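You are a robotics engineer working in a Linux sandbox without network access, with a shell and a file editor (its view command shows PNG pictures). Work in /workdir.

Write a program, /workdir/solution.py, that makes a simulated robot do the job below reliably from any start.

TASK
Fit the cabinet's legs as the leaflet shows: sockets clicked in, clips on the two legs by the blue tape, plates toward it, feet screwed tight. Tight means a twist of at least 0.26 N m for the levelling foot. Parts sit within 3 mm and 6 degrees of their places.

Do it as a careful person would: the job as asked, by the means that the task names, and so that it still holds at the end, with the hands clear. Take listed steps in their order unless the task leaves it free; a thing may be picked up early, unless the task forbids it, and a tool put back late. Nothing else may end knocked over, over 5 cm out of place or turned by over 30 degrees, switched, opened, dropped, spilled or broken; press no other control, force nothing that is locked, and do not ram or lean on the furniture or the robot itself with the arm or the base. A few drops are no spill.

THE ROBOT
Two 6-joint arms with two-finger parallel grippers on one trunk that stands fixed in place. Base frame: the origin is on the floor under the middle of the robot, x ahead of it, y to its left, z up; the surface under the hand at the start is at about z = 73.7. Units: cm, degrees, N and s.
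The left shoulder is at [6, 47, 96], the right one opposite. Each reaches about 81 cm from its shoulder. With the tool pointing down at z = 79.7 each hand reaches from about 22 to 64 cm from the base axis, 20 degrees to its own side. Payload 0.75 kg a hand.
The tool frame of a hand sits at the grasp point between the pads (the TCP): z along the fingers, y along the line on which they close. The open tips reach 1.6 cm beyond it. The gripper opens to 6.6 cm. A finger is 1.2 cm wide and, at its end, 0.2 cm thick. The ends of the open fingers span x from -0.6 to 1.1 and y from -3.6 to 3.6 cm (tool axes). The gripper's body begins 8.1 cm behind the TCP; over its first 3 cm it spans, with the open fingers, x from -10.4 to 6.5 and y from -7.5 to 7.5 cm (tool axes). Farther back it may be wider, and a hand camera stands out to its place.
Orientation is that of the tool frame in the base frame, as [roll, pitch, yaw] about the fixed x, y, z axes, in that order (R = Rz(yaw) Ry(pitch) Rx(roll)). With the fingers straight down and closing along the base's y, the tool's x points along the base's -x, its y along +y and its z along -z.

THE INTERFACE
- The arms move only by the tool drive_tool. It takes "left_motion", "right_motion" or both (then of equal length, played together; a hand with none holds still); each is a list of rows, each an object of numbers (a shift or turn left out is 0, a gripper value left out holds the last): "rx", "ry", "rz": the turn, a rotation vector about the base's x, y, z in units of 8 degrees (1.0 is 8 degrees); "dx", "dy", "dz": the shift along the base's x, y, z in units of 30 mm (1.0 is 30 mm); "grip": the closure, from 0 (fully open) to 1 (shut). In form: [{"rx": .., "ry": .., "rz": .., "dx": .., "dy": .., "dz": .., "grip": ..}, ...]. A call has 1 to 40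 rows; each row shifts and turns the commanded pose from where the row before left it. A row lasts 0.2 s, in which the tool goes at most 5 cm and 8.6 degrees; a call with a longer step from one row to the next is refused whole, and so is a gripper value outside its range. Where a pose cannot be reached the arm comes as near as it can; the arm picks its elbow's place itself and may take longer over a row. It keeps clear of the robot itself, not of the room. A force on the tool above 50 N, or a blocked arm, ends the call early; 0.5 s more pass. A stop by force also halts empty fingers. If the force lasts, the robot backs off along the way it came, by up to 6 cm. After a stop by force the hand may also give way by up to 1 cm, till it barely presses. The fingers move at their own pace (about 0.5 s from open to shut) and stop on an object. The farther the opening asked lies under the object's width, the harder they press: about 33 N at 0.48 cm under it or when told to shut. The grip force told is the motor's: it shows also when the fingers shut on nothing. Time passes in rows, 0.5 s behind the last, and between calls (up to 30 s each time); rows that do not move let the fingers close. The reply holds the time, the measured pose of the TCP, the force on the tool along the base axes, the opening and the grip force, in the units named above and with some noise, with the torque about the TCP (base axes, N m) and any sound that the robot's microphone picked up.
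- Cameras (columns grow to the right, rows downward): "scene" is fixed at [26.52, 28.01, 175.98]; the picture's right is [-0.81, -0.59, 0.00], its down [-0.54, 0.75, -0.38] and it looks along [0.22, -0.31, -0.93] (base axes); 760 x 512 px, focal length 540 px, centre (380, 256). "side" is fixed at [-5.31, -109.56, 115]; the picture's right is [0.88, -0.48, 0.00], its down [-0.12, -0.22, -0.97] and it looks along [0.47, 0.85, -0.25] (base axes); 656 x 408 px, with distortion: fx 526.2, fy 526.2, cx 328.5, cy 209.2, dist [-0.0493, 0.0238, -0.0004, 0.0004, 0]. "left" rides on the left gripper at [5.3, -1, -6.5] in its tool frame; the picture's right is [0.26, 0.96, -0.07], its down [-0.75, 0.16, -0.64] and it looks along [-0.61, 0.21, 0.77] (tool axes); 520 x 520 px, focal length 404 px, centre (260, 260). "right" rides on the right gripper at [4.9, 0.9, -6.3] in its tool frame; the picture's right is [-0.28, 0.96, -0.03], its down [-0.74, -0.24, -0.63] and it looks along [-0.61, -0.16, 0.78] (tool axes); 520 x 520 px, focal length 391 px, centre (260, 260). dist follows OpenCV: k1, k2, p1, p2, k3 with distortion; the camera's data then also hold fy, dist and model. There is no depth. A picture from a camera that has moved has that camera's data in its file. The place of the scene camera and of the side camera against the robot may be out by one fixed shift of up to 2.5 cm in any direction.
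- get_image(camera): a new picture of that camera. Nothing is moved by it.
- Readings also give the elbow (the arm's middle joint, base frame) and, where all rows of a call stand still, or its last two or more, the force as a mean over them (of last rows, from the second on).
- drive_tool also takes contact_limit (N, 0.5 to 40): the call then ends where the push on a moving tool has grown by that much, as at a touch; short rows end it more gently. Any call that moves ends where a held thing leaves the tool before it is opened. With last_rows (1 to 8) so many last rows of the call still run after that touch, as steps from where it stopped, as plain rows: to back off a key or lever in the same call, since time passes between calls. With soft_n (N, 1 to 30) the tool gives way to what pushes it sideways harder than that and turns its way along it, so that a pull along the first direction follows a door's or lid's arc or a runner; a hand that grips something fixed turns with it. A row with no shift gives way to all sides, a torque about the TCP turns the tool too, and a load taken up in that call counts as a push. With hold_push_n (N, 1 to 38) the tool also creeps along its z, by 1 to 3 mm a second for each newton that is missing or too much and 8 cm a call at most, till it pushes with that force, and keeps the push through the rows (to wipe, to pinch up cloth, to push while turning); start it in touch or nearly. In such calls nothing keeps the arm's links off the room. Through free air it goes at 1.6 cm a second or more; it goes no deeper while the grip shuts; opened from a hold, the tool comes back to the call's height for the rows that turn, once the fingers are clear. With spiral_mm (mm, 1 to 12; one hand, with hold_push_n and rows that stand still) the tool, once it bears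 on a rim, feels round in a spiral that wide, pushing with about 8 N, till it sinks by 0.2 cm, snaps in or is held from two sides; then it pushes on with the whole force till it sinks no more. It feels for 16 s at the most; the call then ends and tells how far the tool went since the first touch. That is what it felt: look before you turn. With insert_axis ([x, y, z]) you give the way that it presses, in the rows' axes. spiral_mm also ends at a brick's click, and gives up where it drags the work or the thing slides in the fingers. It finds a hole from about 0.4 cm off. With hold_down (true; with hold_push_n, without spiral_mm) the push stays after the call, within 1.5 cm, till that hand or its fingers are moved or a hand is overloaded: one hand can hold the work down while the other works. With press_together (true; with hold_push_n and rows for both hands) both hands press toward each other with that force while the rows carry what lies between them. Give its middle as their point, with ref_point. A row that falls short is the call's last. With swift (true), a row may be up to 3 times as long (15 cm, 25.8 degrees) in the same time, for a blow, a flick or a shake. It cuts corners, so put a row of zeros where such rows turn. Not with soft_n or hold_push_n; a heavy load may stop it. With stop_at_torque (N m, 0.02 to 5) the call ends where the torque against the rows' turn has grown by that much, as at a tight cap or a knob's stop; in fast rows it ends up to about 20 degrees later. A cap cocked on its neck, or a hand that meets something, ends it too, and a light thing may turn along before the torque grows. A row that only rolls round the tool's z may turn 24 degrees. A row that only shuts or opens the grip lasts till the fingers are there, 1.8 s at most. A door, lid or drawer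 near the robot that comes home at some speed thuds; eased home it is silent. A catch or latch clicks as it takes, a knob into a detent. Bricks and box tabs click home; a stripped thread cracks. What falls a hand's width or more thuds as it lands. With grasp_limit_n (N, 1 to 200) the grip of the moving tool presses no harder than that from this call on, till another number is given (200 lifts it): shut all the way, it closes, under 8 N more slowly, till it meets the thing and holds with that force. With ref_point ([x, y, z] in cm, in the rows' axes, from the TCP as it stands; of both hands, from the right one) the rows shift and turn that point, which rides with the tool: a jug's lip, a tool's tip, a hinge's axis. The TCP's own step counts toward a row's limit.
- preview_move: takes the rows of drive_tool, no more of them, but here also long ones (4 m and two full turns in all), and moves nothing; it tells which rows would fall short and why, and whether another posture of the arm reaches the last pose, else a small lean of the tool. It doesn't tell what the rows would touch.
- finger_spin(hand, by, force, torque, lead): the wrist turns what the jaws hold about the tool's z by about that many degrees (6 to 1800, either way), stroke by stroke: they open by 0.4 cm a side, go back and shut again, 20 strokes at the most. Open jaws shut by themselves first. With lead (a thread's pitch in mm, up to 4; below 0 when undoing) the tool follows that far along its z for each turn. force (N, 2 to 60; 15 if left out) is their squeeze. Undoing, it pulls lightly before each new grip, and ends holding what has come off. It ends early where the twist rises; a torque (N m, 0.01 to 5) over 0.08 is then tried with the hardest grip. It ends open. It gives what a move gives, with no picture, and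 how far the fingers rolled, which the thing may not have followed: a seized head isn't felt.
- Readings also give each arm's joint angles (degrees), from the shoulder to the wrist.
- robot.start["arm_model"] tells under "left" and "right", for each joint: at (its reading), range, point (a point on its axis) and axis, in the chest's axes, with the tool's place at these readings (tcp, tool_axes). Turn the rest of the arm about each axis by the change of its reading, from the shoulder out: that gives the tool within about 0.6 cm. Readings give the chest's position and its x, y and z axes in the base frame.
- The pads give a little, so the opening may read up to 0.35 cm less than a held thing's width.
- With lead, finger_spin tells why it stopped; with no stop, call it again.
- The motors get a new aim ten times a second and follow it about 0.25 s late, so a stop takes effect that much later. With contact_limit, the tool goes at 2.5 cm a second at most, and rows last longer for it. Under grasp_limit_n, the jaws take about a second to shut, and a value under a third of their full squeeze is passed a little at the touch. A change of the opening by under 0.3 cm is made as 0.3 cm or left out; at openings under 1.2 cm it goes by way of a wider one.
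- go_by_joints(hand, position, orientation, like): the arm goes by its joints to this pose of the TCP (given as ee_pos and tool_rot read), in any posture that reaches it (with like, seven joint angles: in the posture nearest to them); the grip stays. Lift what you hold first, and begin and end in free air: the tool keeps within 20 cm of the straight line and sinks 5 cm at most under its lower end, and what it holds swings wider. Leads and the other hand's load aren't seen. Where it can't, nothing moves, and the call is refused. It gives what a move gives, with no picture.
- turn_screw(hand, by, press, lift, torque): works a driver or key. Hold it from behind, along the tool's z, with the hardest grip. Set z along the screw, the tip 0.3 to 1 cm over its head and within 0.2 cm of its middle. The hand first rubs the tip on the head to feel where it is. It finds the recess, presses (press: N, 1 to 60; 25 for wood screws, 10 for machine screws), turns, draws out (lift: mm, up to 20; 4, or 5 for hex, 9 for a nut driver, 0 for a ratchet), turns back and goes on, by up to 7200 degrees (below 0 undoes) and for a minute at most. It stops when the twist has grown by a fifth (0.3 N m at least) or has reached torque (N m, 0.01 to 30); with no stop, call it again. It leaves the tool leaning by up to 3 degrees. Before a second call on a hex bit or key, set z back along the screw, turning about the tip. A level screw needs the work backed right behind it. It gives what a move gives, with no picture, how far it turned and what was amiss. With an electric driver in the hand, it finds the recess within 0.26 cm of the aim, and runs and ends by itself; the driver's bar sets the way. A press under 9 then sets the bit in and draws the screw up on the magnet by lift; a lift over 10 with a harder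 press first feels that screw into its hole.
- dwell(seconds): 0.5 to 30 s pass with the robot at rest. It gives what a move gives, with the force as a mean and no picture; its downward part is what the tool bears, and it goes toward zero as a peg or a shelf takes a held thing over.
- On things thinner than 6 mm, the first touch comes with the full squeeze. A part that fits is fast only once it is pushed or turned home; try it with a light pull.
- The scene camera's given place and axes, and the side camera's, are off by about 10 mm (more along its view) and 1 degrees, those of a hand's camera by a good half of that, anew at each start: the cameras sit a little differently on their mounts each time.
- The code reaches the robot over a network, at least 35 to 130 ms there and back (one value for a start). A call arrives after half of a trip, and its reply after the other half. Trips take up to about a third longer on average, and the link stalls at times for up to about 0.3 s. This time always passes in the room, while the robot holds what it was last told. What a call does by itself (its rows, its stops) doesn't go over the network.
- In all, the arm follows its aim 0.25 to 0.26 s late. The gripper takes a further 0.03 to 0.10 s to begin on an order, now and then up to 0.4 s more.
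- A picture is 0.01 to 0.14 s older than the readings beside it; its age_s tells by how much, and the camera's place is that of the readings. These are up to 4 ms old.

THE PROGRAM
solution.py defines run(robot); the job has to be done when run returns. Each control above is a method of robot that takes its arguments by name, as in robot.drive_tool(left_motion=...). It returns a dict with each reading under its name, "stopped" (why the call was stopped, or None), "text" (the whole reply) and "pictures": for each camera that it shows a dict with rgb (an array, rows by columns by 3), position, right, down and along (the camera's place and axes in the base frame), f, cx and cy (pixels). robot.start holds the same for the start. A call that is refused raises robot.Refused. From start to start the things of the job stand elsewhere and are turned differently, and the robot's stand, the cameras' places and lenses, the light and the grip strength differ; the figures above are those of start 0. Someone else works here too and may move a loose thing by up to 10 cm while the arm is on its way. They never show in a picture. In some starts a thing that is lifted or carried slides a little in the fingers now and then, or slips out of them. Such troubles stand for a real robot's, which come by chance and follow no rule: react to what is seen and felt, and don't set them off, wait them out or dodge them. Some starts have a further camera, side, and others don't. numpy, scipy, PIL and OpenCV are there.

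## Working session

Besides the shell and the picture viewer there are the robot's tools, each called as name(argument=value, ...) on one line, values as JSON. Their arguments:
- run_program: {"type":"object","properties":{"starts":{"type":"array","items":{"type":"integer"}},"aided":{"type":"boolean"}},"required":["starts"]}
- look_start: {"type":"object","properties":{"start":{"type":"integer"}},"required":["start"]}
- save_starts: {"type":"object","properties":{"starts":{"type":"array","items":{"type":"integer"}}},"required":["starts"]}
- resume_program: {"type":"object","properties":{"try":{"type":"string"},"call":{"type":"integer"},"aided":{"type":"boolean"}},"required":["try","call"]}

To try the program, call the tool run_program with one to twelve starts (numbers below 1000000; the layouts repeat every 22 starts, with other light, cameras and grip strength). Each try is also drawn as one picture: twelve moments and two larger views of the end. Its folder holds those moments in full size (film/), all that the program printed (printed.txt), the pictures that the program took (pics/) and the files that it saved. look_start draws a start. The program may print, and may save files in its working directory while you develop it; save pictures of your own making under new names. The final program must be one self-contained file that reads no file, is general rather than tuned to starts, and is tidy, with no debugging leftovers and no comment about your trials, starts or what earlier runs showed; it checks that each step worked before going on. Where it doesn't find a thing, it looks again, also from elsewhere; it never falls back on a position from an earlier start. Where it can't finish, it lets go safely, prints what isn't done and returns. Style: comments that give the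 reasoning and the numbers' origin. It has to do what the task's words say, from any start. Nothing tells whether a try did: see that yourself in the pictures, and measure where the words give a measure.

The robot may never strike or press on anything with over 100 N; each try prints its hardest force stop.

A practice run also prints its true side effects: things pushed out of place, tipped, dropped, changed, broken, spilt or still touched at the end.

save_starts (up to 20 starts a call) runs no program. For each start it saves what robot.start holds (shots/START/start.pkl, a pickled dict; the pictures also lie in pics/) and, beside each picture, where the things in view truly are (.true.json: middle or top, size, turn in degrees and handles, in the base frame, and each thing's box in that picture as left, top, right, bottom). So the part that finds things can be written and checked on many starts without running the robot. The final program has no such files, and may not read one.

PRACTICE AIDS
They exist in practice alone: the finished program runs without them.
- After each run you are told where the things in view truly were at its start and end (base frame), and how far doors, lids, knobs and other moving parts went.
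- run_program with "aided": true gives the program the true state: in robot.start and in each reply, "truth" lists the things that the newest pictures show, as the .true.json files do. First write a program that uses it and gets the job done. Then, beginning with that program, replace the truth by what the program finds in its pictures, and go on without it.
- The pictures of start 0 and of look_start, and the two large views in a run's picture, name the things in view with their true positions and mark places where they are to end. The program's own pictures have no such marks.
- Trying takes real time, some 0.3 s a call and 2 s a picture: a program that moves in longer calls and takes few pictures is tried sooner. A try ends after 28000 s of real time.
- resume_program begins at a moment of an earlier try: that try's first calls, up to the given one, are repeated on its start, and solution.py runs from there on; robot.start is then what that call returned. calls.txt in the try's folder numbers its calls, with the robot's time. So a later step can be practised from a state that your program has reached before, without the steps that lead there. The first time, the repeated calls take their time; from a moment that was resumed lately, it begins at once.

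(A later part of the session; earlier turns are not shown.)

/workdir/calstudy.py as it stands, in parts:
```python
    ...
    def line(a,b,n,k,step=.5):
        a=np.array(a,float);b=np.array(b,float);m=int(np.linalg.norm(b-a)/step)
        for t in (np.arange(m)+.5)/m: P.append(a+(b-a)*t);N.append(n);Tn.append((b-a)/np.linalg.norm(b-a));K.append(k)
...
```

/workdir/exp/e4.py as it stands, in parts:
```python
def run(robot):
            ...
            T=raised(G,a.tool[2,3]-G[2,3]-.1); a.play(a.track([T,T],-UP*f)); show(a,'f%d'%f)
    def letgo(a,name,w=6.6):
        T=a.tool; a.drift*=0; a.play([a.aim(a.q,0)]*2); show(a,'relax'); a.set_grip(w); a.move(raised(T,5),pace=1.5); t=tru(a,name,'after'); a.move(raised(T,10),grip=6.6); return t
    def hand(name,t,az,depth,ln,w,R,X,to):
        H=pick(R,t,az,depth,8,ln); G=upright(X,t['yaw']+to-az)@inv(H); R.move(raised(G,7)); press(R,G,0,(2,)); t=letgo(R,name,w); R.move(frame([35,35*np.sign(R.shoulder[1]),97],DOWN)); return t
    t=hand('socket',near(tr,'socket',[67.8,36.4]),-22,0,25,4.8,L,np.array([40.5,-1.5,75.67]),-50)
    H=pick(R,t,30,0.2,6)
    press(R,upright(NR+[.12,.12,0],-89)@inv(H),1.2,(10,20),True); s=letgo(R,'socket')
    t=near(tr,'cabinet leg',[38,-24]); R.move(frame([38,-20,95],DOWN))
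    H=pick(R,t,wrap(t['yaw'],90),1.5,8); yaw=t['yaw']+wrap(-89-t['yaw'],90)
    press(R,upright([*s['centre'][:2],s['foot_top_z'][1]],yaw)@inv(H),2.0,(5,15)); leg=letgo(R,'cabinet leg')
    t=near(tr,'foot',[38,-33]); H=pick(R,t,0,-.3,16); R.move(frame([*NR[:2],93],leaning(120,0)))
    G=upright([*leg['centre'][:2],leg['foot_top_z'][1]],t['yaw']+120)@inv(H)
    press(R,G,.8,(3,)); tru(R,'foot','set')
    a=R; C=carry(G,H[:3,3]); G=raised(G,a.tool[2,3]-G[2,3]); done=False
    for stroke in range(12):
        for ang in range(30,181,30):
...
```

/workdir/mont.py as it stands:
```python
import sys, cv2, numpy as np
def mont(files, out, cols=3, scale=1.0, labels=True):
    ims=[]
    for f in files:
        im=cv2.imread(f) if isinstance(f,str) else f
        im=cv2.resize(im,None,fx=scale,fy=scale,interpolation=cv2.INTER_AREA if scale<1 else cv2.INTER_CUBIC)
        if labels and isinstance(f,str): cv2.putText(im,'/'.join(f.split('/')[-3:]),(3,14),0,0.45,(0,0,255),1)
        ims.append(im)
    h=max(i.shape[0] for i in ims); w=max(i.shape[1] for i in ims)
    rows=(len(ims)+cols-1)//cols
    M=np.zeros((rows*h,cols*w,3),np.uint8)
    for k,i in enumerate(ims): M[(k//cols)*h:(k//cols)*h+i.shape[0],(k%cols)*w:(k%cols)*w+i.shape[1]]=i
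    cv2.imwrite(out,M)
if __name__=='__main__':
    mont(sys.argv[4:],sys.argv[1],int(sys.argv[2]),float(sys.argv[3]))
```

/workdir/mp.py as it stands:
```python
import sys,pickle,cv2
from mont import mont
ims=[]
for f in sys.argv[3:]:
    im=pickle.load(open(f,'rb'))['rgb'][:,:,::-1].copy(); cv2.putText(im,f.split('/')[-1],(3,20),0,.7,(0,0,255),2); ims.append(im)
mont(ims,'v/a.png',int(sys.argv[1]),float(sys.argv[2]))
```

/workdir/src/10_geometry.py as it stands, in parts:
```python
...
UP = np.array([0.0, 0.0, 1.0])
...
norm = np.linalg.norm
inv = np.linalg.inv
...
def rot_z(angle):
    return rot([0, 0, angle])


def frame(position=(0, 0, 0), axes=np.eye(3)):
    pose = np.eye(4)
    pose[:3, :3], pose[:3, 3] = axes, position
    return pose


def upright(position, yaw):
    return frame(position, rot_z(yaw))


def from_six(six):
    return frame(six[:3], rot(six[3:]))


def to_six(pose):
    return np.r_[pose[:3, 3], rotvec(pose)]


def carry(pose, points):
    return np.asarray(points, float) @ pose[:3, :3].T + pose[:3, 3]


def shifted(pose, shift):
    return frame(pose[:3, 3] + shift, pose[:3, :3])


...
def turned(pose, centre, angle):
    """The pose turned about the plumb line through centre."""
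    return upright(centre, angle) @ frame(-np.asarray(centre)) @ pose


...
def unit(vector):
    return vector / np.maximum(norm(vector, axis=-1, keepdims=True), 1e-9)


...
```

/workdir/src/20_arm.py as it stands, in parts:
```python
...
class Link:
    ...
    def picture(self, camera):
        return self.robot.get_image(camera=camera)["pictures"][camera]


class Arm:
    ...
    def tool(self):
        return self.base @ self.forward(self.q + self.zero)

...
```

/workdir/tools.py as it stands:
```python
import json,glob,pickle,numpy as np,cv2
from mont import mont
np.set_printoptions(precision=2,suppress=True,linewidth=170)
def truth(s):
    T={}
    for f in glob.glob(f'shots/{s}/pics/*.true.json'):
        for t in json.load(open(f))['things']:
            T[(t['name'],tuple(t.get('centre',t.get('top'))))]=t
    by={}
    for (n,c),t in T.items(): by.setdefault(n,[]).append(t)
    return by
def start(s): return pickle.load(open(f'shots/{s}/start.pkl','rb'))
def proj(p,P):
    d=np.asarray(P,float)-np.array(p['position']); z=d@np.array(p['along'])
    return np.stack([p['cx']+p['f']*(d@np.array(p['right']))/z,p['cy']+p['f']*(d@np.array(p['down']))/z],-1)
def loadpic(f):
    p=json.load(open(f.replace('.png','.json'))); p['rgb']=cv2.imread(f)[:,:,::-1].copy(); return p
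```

```bash
cd /workdir
python3 mp.py 4 0.9 runs/011_start6/p_00[1235]* runs/011_start6/p_01[1235678]* runs/011_start6/p_02[18]* runs/011_start6/p_007* runs/011_start6/p_030* runs/011_start6/p_024*
```

```text
(no output)
```

View /workdir/v/a.png

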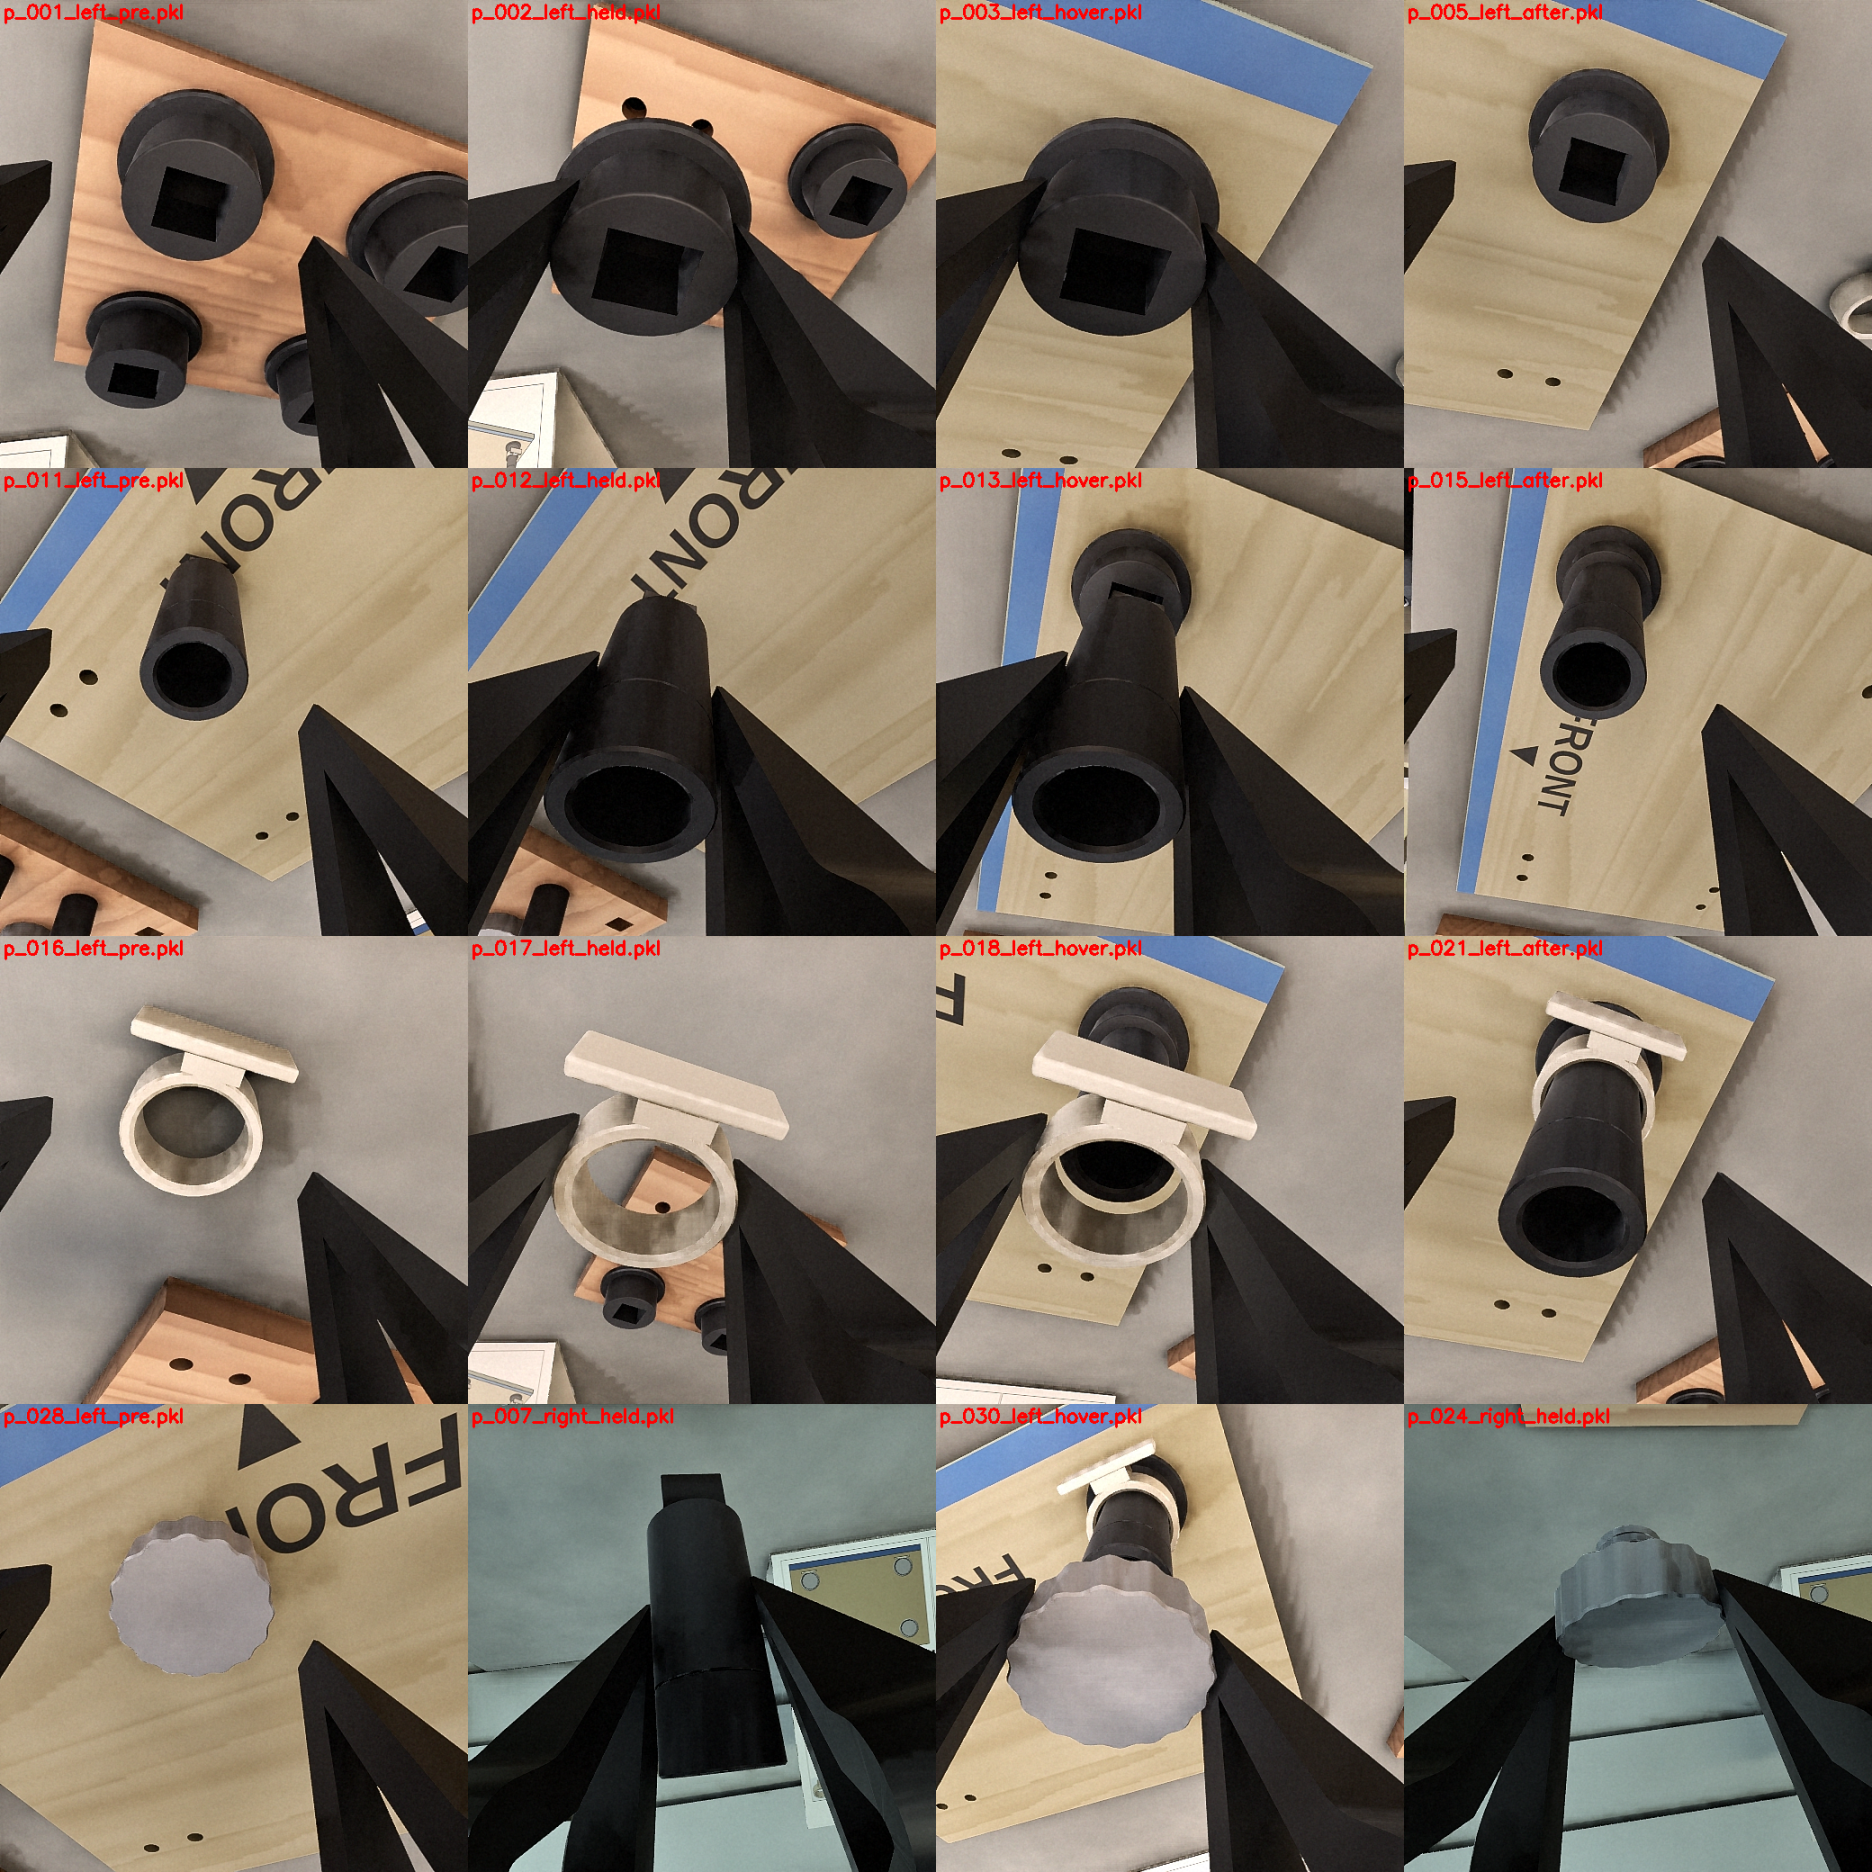

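```bash
cd /workdir && python3 -c "
from tools import *
for s in range(26):
    p=start(s)['pictures']; print(s,[(c,p[c]['rgb'].shape[:2],round(p[c]['f']),p[c].get('model'),p[c].get('dist')) for c in p if c!='side'][:3] if s<3 or any('dist' in p[c] for c in p if c!='side') else '', end=' ')
ims=[]
for s in range(22):
    p=start(s)['pictures']['scene']; t=truth(s)['cabinet floor panel'][0]; z=t['foot_top_z'][0]
    X,Y=np.meshgrid(np.arange(82,10,-.32),np.arange(60,-56,-.32),indexing='ij')
    u=proj(p,np.stack([X,Y,X*0+z],-1)).astype(np.float32); im=cv2.remap(p['rgb'][:,:,::-1].copy(),u[...,0],u[...,1],1)
    for x in (20,30,40): cv2.line(im,(170,int((82-x)/.32)),(205,int((82-x)/.32)),(0,0,255),1)
    cv2.putText(im,str(s),(3,20),0,.7,(0,0,255),2); ims.append(im)
mont(ims,'v/a.png',5,1)
"
```

```text
0 [('scene', (512, 760), 540, None, None), ('right', (520, 520), 391, None, None), ('left', (520, 520), 404, None, None)] 1 [('scene', (512, 760), 513, None, None), ('right', (520, 520), 439, None, None), ('left', (520, 520), 366, None, None)] 2 [('scene', (512, 760), 541, None, None), ('right', (520, 520), 397, None, None), ('left', (520, 520), 381, None, None)] 3  4  5  6  7  8  9  10  11  12  13  14  15  16  17  18  19  20  21  22  23  24  25  
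```

View /workdir/v/a.png

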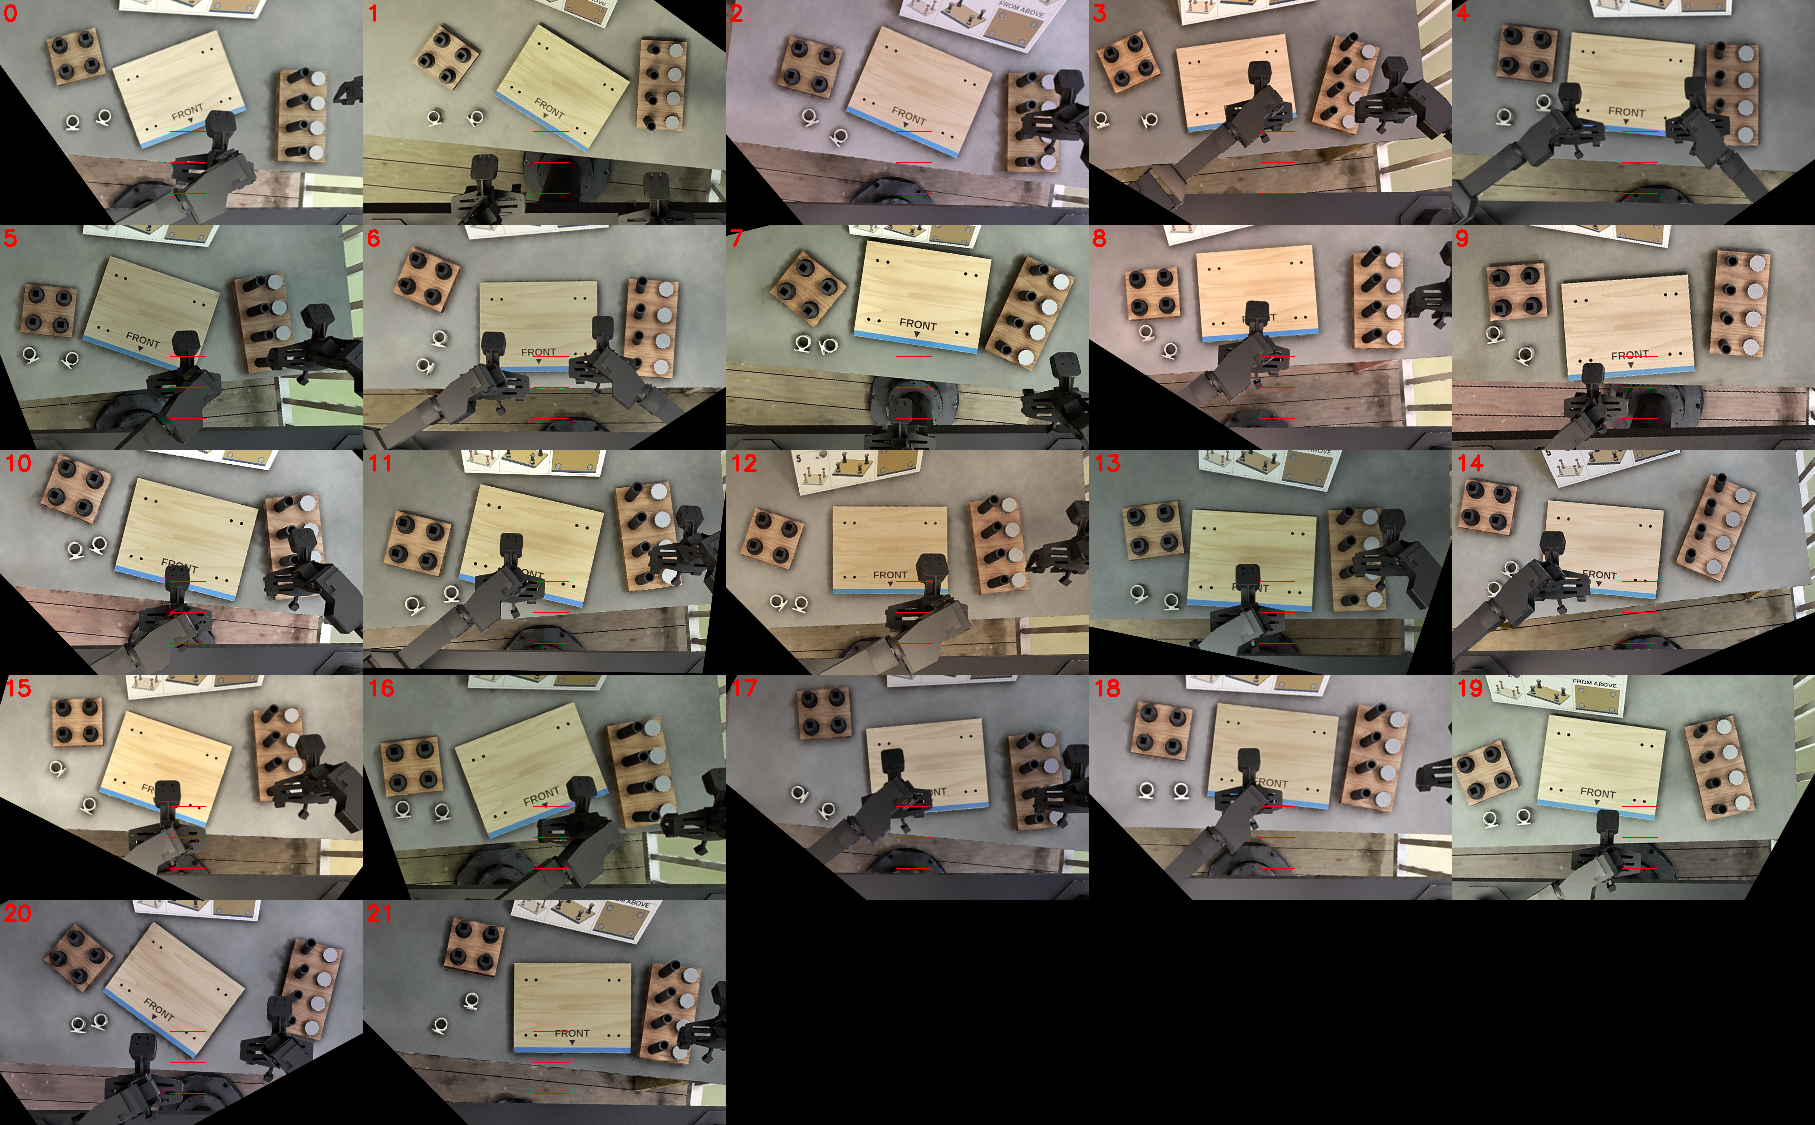

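```bash
cd /workdir
cat > src/30_shapes.py <<'EOF'
# ---------------------------------------------------------------------------
# The things. Sizes were measured in pictures, for a panel 38 cm long; the whole kit is
# larger or smaller by one common scale, which calibration finds.
# ---------------------------------------------------------------------------

# How a face differs from what lies round it, as weights of red, green and blue.
DARK, PALE, WOOD, BLUE = range(4)
TINTS = np.array([[-0.33, -0.34, -0.33], [-0.6, 0.0, 1.6], [1.5, 0.0, -0.5], [-1.0, 0.0, 1.0]], np.float32)


def disc(radius, z, x=0.0, y=0.0, count=48):
    angles = np.arange(count) * 2 * np.pi / count
    return np.c_[x + radius * np.cos(angles), y + radius * np.sin(angles), np.full(count, z)]


def oblong(x0, x1, y0, y1, z):
    return np.array([[x0, y0, z], [x1, y0, z], [x1, y1, z], [x0, y1, z]], float)


def prism(face, height):
    return np.vstack([face, face + UP * height])


def along(corners, step, lengths=None, closed=True):
    """Evenly spread points on a polygon, and its direction at each."""
    ends = np.roll(corners, -1, axis=0)
    lengths = norm(ends - corners, axis=1) if lengths is None else lengths
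    marks = np.r_[0, np.cumsum(lengths if closed else lengths[:-1])]
    count = max(int(marks[-1] / step), 1)
    places = np.interp((np.arange(count) + 0.5) / count * marks[-1], marks, np.arange(len(marks)))
    i = np.minimum(places.astype(int), len(corners) - 1)
    return corners[i] + (ends - corners)[i] * (places - i)[:, None], unit((ends - corners)[i])


class Shape:
    """A kind of thing. Its origin is the middle of the face that it rests on when fitted, z is up.

    solids and stems are convex; stems (pegs, tenon, stud) are hidden while the thing sits in a hole.
    marks are edges on upward faces: (points, directions, tint), with the tinted side on their left."""

    def __init__(self, name, scale, tint, solids=(), stems=(), marks=(), waist=0.0, period=None):
        self.name, self.tint = name, tint
        self.solids, self.stems = [s * scale for s in solids], [s * scale for s in stems]
        self.marks = [(points * scale, ways, shade) for points, ways, shade in marks]
        self.waist = waist * scale  # its width where the fingers take it
        self.period = period  # the turn after which it looks the same; None if it is round
        corners = np.vstack(self.solids + self.stems + [np.zeros(3)])
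        self.height, self.stem = corners[:, 2].max(), -corners[:, 2].min()
        self.radius = norm(corners[:, :2], axis=1).max()


PANEL = np.array([19.0, 14.5, 1.8])  # half length, half depth, thickness; the tape is at -y
CORNERS = {"front left": (-13.5, -9.0, 0), "front right": (13.5, -9.0, 0),
           "back left": (-13.5, 9.0, 0), "back right": (13.5, 9.0, 0)}
PEG_OFFSET = 1.6
TAPE_EDGE = -12.7
BLOCKS = {"socket": 1.8, "leg": 2.2, "foot": 2.2, "clip": 0.0}  # how high over the table each kind is laid out


def make_shapes(scale):
    x, y, _ = PANEL
    rim = np.array([[x, TAPE_EDGE, 0], [x, y, 0], [-x, y, 0], [-x, TAPE_EDGE, 0]])
    tape = np.array([[x, TAPE_EDGE, 0], [-x, TAPE_EDGE, 0]])
    holes = [(*along(disc(0.5, 0, cx + side * PEG_OFFSET, cy), 0.2), DARK)
             for cx, cy, _ in CORNERS.values() for side in (-1, 1)]
    shapes = [
        Shape("panel", scale, WOOD, period=360,
              marks=[(*along(rim, 0.5, closed=False), WOOD), (*along(tape, 0.5, closed=False), BLUE)] + holes),
        Shape("socket", scale, DARK, waist=4.2, period=180,
              solids=[prism(disc(2.7, 0), 0.4), prism(disc(2.1, 0.4), 2.3)],
              stems=[prism(disc(0.45, -1.2, side * PEG_OFFSET, count=16), 1.2) for side in (-1, 1)],
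              marks=[(*along(oblong(-1, 1, -1, 1, 2.7), 0.2), DARK)]),
        Shape("leg", scale, DARK, waist=3.2, period=90,
              solids=[prism(disc(1.6, 0), 7.5)],
              stems=[prism(oblong(-0.9, 0.9, -0.9, 0.9, -1.8), 1.8)],
              marks=[(*along(disc(1.15, 7.5), 0.25), DARK)]),
        Shape("clip", scale, PALE, waist=4.1, period=360,
              solids=[prism(disc(2.05, 0), 1.8), prism(oblong(-2.2, 2.2, -2.95, -2.6, 0), 1.8),
                      prism(oblong(-0.8, 0.8, -2.6, -1.9, 0), 1.8)],
              marks=[(*along(disc(1.7, 1.8)[::-1], 0.25), PALE)]),
        Shape("foot", scale, PALE, waist=4.7,
              solids=[prism(disc(2.33, 0), 1.6)],
              stems=[prism(disc(1.05, -1.8), 1.8)],
              marks=[(*along(disc(2.33, 1.6), 0.25), PALE)])]
    return {shape.name: shape for shape in shapes}


class Thing:
    """A shape at a pose. It is sunk while its stem is in a hole."""

    def __init__(self, shape, pose, sunk=True):
        self.shape, self.pose, self.sunk = shape, pose, sunk

    def at(self, pose):
        return Thing(self.shape, pose, self.sunk)

    @property
    def place(self):
        return self.pose[:3, 3]

    @property
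    def solids(self):
        return self.shape.solids + ([] if self.sunk else self.shape.stems)

    @property
    def bodies(self):
        return [carry(self.pose, solid) for solid in self.solids]


EOF
cat > src/40_vision.py <<'EOF'
# ---------------------------------------------------------------------------
# Vision: a thing's expected edges are laid on the picture and moved until they fit.
# Only steps of colour count, relative to the brightness, so light and colour cast don't matter.
# ---------------------------------------------------------------------------

BLACK = 14.0  # grey levels added to the brightness, so that the grain of dark areas isn't taken for edges


def finger_bodies(tool, gap, margin):
    """Wedges round the two fingers, as far back as a hand camera sees them."""
    inner = gap / 2 - margin
    wedge = np.vstack([oblong(-0.7 - margin, 1.1 + margin, inner, gap / 2 + 0.4 + margin, 1.9 + margin),
                       oblong(-1.7 - margin, 1.7 + margin, inner, gap / 2 + 3.4 + margin, -5.6)])
    return [carry(tool, wedge * [1, side, 1]) for side in (-1, 1)]


class View:
    """A picture, the pose of its camera, and the bodies (fingers, load) that hide a part of it."""

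    def __init__(self, picture, pose, cover=()):
        self.rgb = np.asarray(picture["rgb"], np.float32)
        self.sharp = cv2.GaussianBlur(self.rgb, (0, 0), 0.8)
        self.focal, self.centre = picture["f"], np.array([picture["cx"], picture["cy"]]) - 0.5
        self.size = np.array(self.rgb.shape[1::-1])
        self.pose, self.cover, self.fields = pose, list(cover), {}

    def project(self, points):
        seen = (points - self.pose[:3, 3]) @ self.pose[:3, :3]
        return seen[..., :2] / np.maximum(seen[..., 2:], 0.3) * self.focal + self.centre

    def on_level(self, pixels, z):
        rays = np.c_[(pixels - self.centre) / self.focal, np.ones(len(pixels))] @ self.pose[:3, :3].T
        return self.pose[:3, 3] + rays * ((z - self.pose[2, 3]) / rays[:, 2:])

    def pixel_size(self, point):
        return norm(point - self.pose[:3, 3]) / self.focal

    def lay(self, points, ways):
        """The pixels of edge points, and the unit normals there toward the tinted side."""
        pixels = self.project(points)
        way = unit(self.project(points + 0.01 * ways) - pixels)
        return pixels, np.stack([way[..., 1], -way[..., 0]], axis=-1)

    def mask(self, bodies, margin=2):
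        mask = np.zeros(self.rgb.shape[:2], np.uint8)
        for body in bodies:
            if ((body - self.pose[:3, 3]) @ self.pose[:3, 2]).max() > 1:
                hull = cv2.convexHull(np.round(self.project(body)).astype(np.int32))
                cv2.fillConvexPoly(mask, hull, 1)
                cv2.polylines(mask, [hull], True, 1, 2 * margin)
        mask[:3] = mask[-3:] = mask[:, :3] = mask[:, -3:] = 1
        return mask > 0

    def read(self, image, pixels):
        index = np.clip(np.round(pixels), 0, self.size - 1).astype(int)
        return image[index[..., 1], index[..., 0]]

    def field(self, blur):
        """For each pixel and tint, the way in which that tint grows; of length near 1 at any clear edge."""
        if blur not in self.fields:
            soft = cv2.GaussianBlur(self.rgb, (0, 0), blur)
            slopes = np.stack(np.gradient(soft @ TINTS.T, axis=(1, 0)), axis=-1)
            slopes *= (blur / (soft.mean(axis=2) + BLACK))[..., None, None]
            self.fields[blur] = slopes / np.sqrt((slopes ** 2).sum(axis=-1, keepdims=True) + 0.08 ** 2)
        return self.fields[blur]


def outline(view, thing, step=4.0):
    """The edges that a thing shows to a view: points and directions in its own frame, tints,
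    and whether each is on the silhouette (the others are marks)."""
    points, ways, tints, outer = [], [], [], []
    bodies = thing.bodies
    for i, (solid, body) in enumerate(zip(thing.solids, bodies)):
        pixels = view.project(body)
        order = cv2.convexHull(pixels.astype(np.float32), clockwise=True, returnPoints=False)[:, 0]
        lengths = norm(np.roll(pixels[order], -1, axis=0) - pixels[order], axis=1)
        spots, directions = along(solid[order], max(step, lengths.sum() / 120), lengths)
        free = ~view.read(view.mask(bodies[:i] + bodies[i + 1:], 1), view.project(carry(thing.pose, spots)))
        points.append(spots[free]), ways.append(directions[free])
        tints += [thing.shape.tint] * free.sum()
        outer += [True] * free.sum()
    eye = carry(inv(thing.pose), view.pose[:3, 3])
    for spots, directions, tint in thing.shape.marks:
        free = unit(eye - spots)[:, 2] > 0.15  # a face seen flatter than 9 degrees shows no marks
        points.append(spots[free]), ways.append(directions[free])
        tints += [tint] * free.sum()
        outer += [False] * free.sum()
    return np.vstack(points), np.vstack(ways), np.array(tints, int), np.array(outer, bool)


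def scores(view, thing, poses, blur, hidden):
    """How well the thing's edges agree with the picture, from -1 to 1, at each of many poses near its own."""
    points, ways, tints, _ = outline(view, thing, 2.0)
    some = np.linspace(0, len(points) - 1, min(len(points), 60 if thing.solids else 160)).astype(int)
    axes = poses[:, :3, :3].transpose(0, 2, 1)
    pixels, normals = view.lay(points[some] @ axes + poses[:, None, :3, 3], ways[some] @ axes)
    index = np.clip(np.round(pixels), 0, view.size - 1).astype(int)
    shown = ~hidden[index[..., 1], index[..., 0]]
    agreement = (view.field(blur)[index[..., 1], index[..., 0], tints[some]] * normals).sum(axis=-1)
    return (agreement * shown).sum(axis=1) / np.maximum(shown.sum(axis=1), 0.6 * len(some) + 1)


def edge_offsets(view, pixels, normals, tints, reach, either_way):
    """How far along each normal the picture's edge lies, and whether there is one."""
    steps = np.arange(-reach - 1, reach + 1.1, 0.5)
    line = (pixels[:, None] + steps[None, :, None] * normals[:, None]).astype(np.float32)
    colours = cv2.remap(view.sharp, line[..., 0], line[..., 1], cv2.INTER_CUBIC, borderMode=cv2.BORDER_REPLICATE)
    change = colours[:, 2:] - colours[:, :-2]
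    slope = np.einsum("psc,pc->ps", change, TINTS[tints])
    slope = np.where(either_way[:, None], np.maximum(slope, 0.7 * np.abs(change).mean(axis=2)), slope)
    before, here, after = slope[:, :-2], slope[:, 1:-1], slope[:, 2:]
    strength = here / (colours[:, 2:-2].mean(axis=2) + BLACK) * ((here >= before) & (here >= after) & (here > 1.2))
    best = (np.sqrt(strength) * np.exp(-0.7 * (steps[2:-2] / reach) ** 2)).argmax(axis=1)
    pick = np.arange(len(best)), best
    bend = np.minimum(before[pick] - 2 * here[pick] + after[pick], -1e-6)
    return steps[2:-2][best] + 0.25 * (before[pick] - after[pick]) / bend, strength[pick] > 0.018


class Fit:
    """The pose at which a thing's edges lie best on the picture.

    doubt is how far the guess may be off along and about the axes of the frame `about` (by default
    the thing's own). Afterwards, support is the share of its visible edge that the picture confirms,
    and weight the inverse covariance of the pose in that frame."""

    def __init__(self, view, thing, doubt, reaches=(10, 6, 4, 3, 3), others=(), about=None):
        self.thing, self.support, self.count, self.weight = thing.at(thing.pose), 0.0, 0, np.zeros((6, 6))
        about = thing.pose if about is None else about
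        seat, firmness = inv(thing.pose) @ about, np.diag(1 / np.array(doubt, float) ** 2)
        eye = view.pose[:3, 3]
        # Other things spoil a silhouette even from behind, but they hide marks only if they are higher.
        top = thing.place[2] + thing.shape.height
        bodies = [body for other in others for body in other.bodies]
        hidden = view.mask(view.cover + [body for body in bodies if body[:, 2].max() > top + 0.2], 3)
        spoilt = view.mask(view.cover + bodies, 3)
        # The knurl of a foot makes its outline wave by this many pixels.
        rough = 0.07 / view.pixel_size(thing.place) if thing.shape.name == "foot" else 0.0
        for reach in reaches:
            pose = self.thing.pose
            local, ways, tints, outer = outline(view, self.thing)
            pixels, normals = view.lay(carry(pose, local), ways @ pose[:3, :3].T)
            shown = ~np.where(outer, view.read(spoilt, pixels), view.read(hidden, pixels))
            local, tints, outer, pixels, normals = (a[shown] for a in (local, tints, outer, pixels, normals))
            self.support, self.count = 0.0, len(local)
            if self.count < 12:
                return
            offsets, found = edge_offsets(view, pixels, normals, tints, reach + rough, outer & (tints == PALE))
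            for _ in range(4):
                here, points = self.thing.pose @ seat, carry(self.thing.pose, local)
                misses = ((view.project(points) - pixels) * normals).sum(axis=1) - offsets
                seen = (points - eye) @ view.pose[:3, :3]
                pull = np.c_[normals, -(normals * seen[:, :2]).sum(axis=1) / seen[:, 2]] * view.focal / seen[:, 2:]
                pull = pull @ view.pose[:3, :3].T
                rates = np.c_[pull @ here[:3, :3], np.radians(np.cross(points - here[:3, 3], pull) @ here[:3, :3])]
                trust = found / (1 + (misses / (reach / 4 + rough)) ** 2) ** 2 / (1 + rough) ** 2
                self.weight = rates.T @ (rates * trust[:, None])
                step = np.linalg.solve(self.weight + firmness,
                                       rates.T @ (trust * misses) + firmness @ to_six(inv(about) @ here))
                self.thing.pose = here @ from_six(-step) @ inv(seat)
            self.support = float(np.mean(found & (np.abs(misses) < 1.3 + rough)))
            self.debug = pixels, normals, offsets, found, misses, local  #DEV

    @property
    def pose(self):
        return self.thing.pose


def grid(radius, step):
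    ticks = np.arange(-np.floor(radius / step), np.floor(radius / step) + 1) * step
    return np.array([(x, y, 0) for x in ticks for y in ticks])


def spread(pose, shifts):
    poses = np.repeat(pose[None], len(shifts), axis=0)
    poses[:, :3, 3] += shifts
    return poses


def hunt(view, thing, radius, turns=(0,), count=3):
    """The likeliest few poses of a thing that has been shifted on its level by up to radius, and turned.

    Its outline changes with the side that it is seen from, so that is drawn anew for each tile."""
    hidden, found = view.mask(view.cover), []
    tile = min(radius, max(3.0, 25 * view.pixel_size(thing.place)))
    for middle in grid(radius + tile - 0.01, 2 * tile):
        pose = shifted(thing.pose, middle)
        pixel = view.pixel_size(pose[:3, 3])
        if np.any(np.abs(view.project(pose[:3, 3]) - view.centre) > view.size / 2 + 2 * tile / pixel):
            continue
        blur = 1.0 if pixel > 0.1 else 2.0 if pixel > 0.055 else 3.5
        for turn in turns:
            guess = turned(pose, pose[:3, 3], turn)
            poses = spread(guess, grid(tile + blur * pixel, 1.2 * blur * pixel))
            marks = scores(view, thing.at(guess), poses, blur, hidden)
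            for _ in range(2):
                best = marks.argmax()
                found.append((marks[best], poses[best]))
                marks[norm(poses[:, :3, 3] - poses[best, :3, 3], axis=1) < 2.0] = -1
    peaks = []
    for mark, pose in sorted(found, key=lambda pair: -pair[0]):
        if mark > 0.2 and len(peaks) < count and all(norm(pose[:3, 3] - peak[:3, 3]) > 2.0 for peak in peaks):
            peaks.append(pose)
    return peaks


EOF
cat > dev.py <<'EOF'
import glob,pickle,sys,time,os
from tools import start,truth,mont
exec(''.join(open(f).read() for f in sorted(glob.glob('/workdir/src/*.py'))))
np.set_printoptions(precision=2,suppress=True,linewidth=170)
KIND={'leg socket':'socket','cabinet leg':'leg','kick board clip':'clip','levelling foot':'foot','cabinet floor panel':'panel'}
def true_pose(t,shapes):
    sh=shapes[KIND[t['name']]]; c=np.array(t['centre'],float); sc=shapes['leg'].waist/3.2
    if sh.name=='panel': return upright(c+UP*.9*sc,t['yaw'])
    c[2]-=(sh.height-sh.stem)/2
    if sh.name=='clip': c+=rot_z(t['yaw'])@[0,.45*sc,0]
    return upright(c,t['yaw'])
def draw(view,fits,text='',k=1):
    im=view.rgb[:,:,::-1].astype(np.uint8).copy(); im=(255*(im/255.)**.7).astype(np.uint8)
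    m=view.mask(view.cover).astype(np.uint8); cs,_=cv2.findContours(1-m,cv2.RETR_LIST,cv2.CHAIN_APPROX_SIMPLE); cv2.drawContours(im,cs,-1,(255,255,0),1)
    im=cv2.resize(im,None,fx=k,fy=k,interpolation=cv2.INTER_CUBIC)
    for f in fits:
        if hasattr(f,'debug'):
            px,n,off,found,miss,_=f.debug
            for p,ok,ms in zip(px,found,miss): cv2.circle(im,tuple(np.round(((p+.5)*k-.5)*16).astype(int).tolist()),18,(0,255,0) if ok and abs(ms)<1.3 else (0,160,255) if ok else (0,0,255),-1,cv2.LINE_AA,4)
    cv2.putText(im,text,(3,20),0,.6,(0,0,255),2); return im
EOF
cat > t1.py <<'EOF'
from dev import *
S=make_shapes(.971); ims=[]
for f in sys.argv[1:]:
    d=pickle.load(open(f,'rb')); h=d['cam']; tool=d['tools'][h]
    v=View(d,d['cams'][h],finger_bodies(tool,d['gaps'][h],.1))
    ts=[t for t in d['truth'] if t['name'] in KIND and 'panel' not in t['name']]; ts.sort(key=lambda t:norm(np.r_[t['centre'][:2],t['foot_top_z'][1]]-tool[:3,3]))
    th=[Thing(S[KIND[t['name']]],true_pose(t,S)) for t in ts]; th[0].sunk=not('held' in f or 'hover' in f or abs(ts[0]['foot_top_z'][0]-75.6)<.25)
    t0=time.time(); F=Fit(v,th[0],[.5,.5,.5,3,3,10],others=th[1:]); t1=time.time()
    P=Fit(v,Thing(S['panel'],upright([50.7,6.6,75.67],-89)),[.5,.5,.3,.5,.5,2],others=[F.thing]+th[1:])
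    print(f[-22:],th[0].shape.name,'%.2f'%F.support,F.count,to_six(inv(th[0].pose)@F.pose),'| %.2f'%P.support,P.count,to_six(inv(upright([50.7,6.6,75.67],-89))@P.pose),'%.2f'%(t1-t0))
    ims.append(draw(v,[F,P],f[-22:]))
mont(ims,'v/a.png',4,.9)
EOF
python3 t1.py runs/011_start6/p_00[135]* runs/011_start6/p_01[12567]* runs/011_start6/p_02[8]* runs/011_start6/p_007* runs/011_start6/p_030* runs/011_start6/p_024*
```

```text
rt6/p_001_left_pre.pkl socket 0.90 171 [-0.17  0.04 -0.41  0.36  0.17 -0.45] | 0.00 0 [ 0.  0.  0.  0.  0. -0.] 0.01
6/p_003_left_hover.pkl socket 0.87 123 [-0.11  0.12 -0.18  0.1   1.32  0.25] | 1.00 72 [-0.   -0.12  0.    0.06 -0.35 -0.2 ] 0.01
6/p_005_left_after.pkl socket 0.91 166 [-0.06  0.14 -0.18 -1.84  0.04 -0.22] | 1.00 126 [ 0.02 -0.1   0.   -0.18 -0.17 -0.14] 0.01
rt6/p_011_left_pre.pkl leg 0.83 145 [-0.19  0.06 -0.16  0.17 -0.25  0.92] | 0.83 126 [-0.07 -0.08  0.05 -0.02 -0.18 -0.  ] 0.01
t6/p_012_left_held.pkl leg 0.70 84 [-0.29 -0.01 -0.09  0.24  1.45  4.41] | 1.00 40 [ 0.   -0.06  0.03  0.02 -0.1  -0.17] 0.01
6/p_015_left_after.pkl leg 0.82 96 [-0.09 -0.1  -0.21 -0.32 -0.08 -2.39] | 0.90 200 [ 0.   -0.11  0.   -0.17 -0.01 -0.23] 0.01
rt6/p_016_left_pre.pkl clip 0.65 237 [-0.13  0.08 -0.38 -0.44 -0.04  0.4 ] | 0.00 0 [ 0.  0.  0.  0.  0. -0.] 0.01
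t6/p_017_left_held.pkl clip 0.63 169 [-0.05  0.02 -0.02  1.59  0.64  0.22] | 0.00 0 [ 0.  0.  0.  0.  0. -0.] 0.01
rt6/p_028_left_pre.pkl foot 0.99 178 [ 0.21 -0.06 -0.06 -0.17 -0.37 -2.35] | 1.00 70 [-0.07 -0.07  0.06 -0.09 -0.11 -0.02] 0.01
6/p_007_right_held.pkl leg 0.48 79 [ 0.25  0.04  0.22  0.2  -3.07 -1.48] | 0.00 0 [ 0.  0.  0.  0.  0. -0.] 0.01
6/p_030_left_hover.pkl foot 0.99 92 [ 0.22  0.13 -0.19  0.08  0.02  0.37] | 0.98 125 [ 0.01 -0.07 -0.06  0.17 -0.2  -0.19] 0.01
6/p_024_right_held.pkl foot 0.92 130 [ 0.42  0.1  -0.43  0.15 -0.69 -1.3 ] | 0.00 0 [ 0.  0.  0.  0.  0. -0.] 0.01
```

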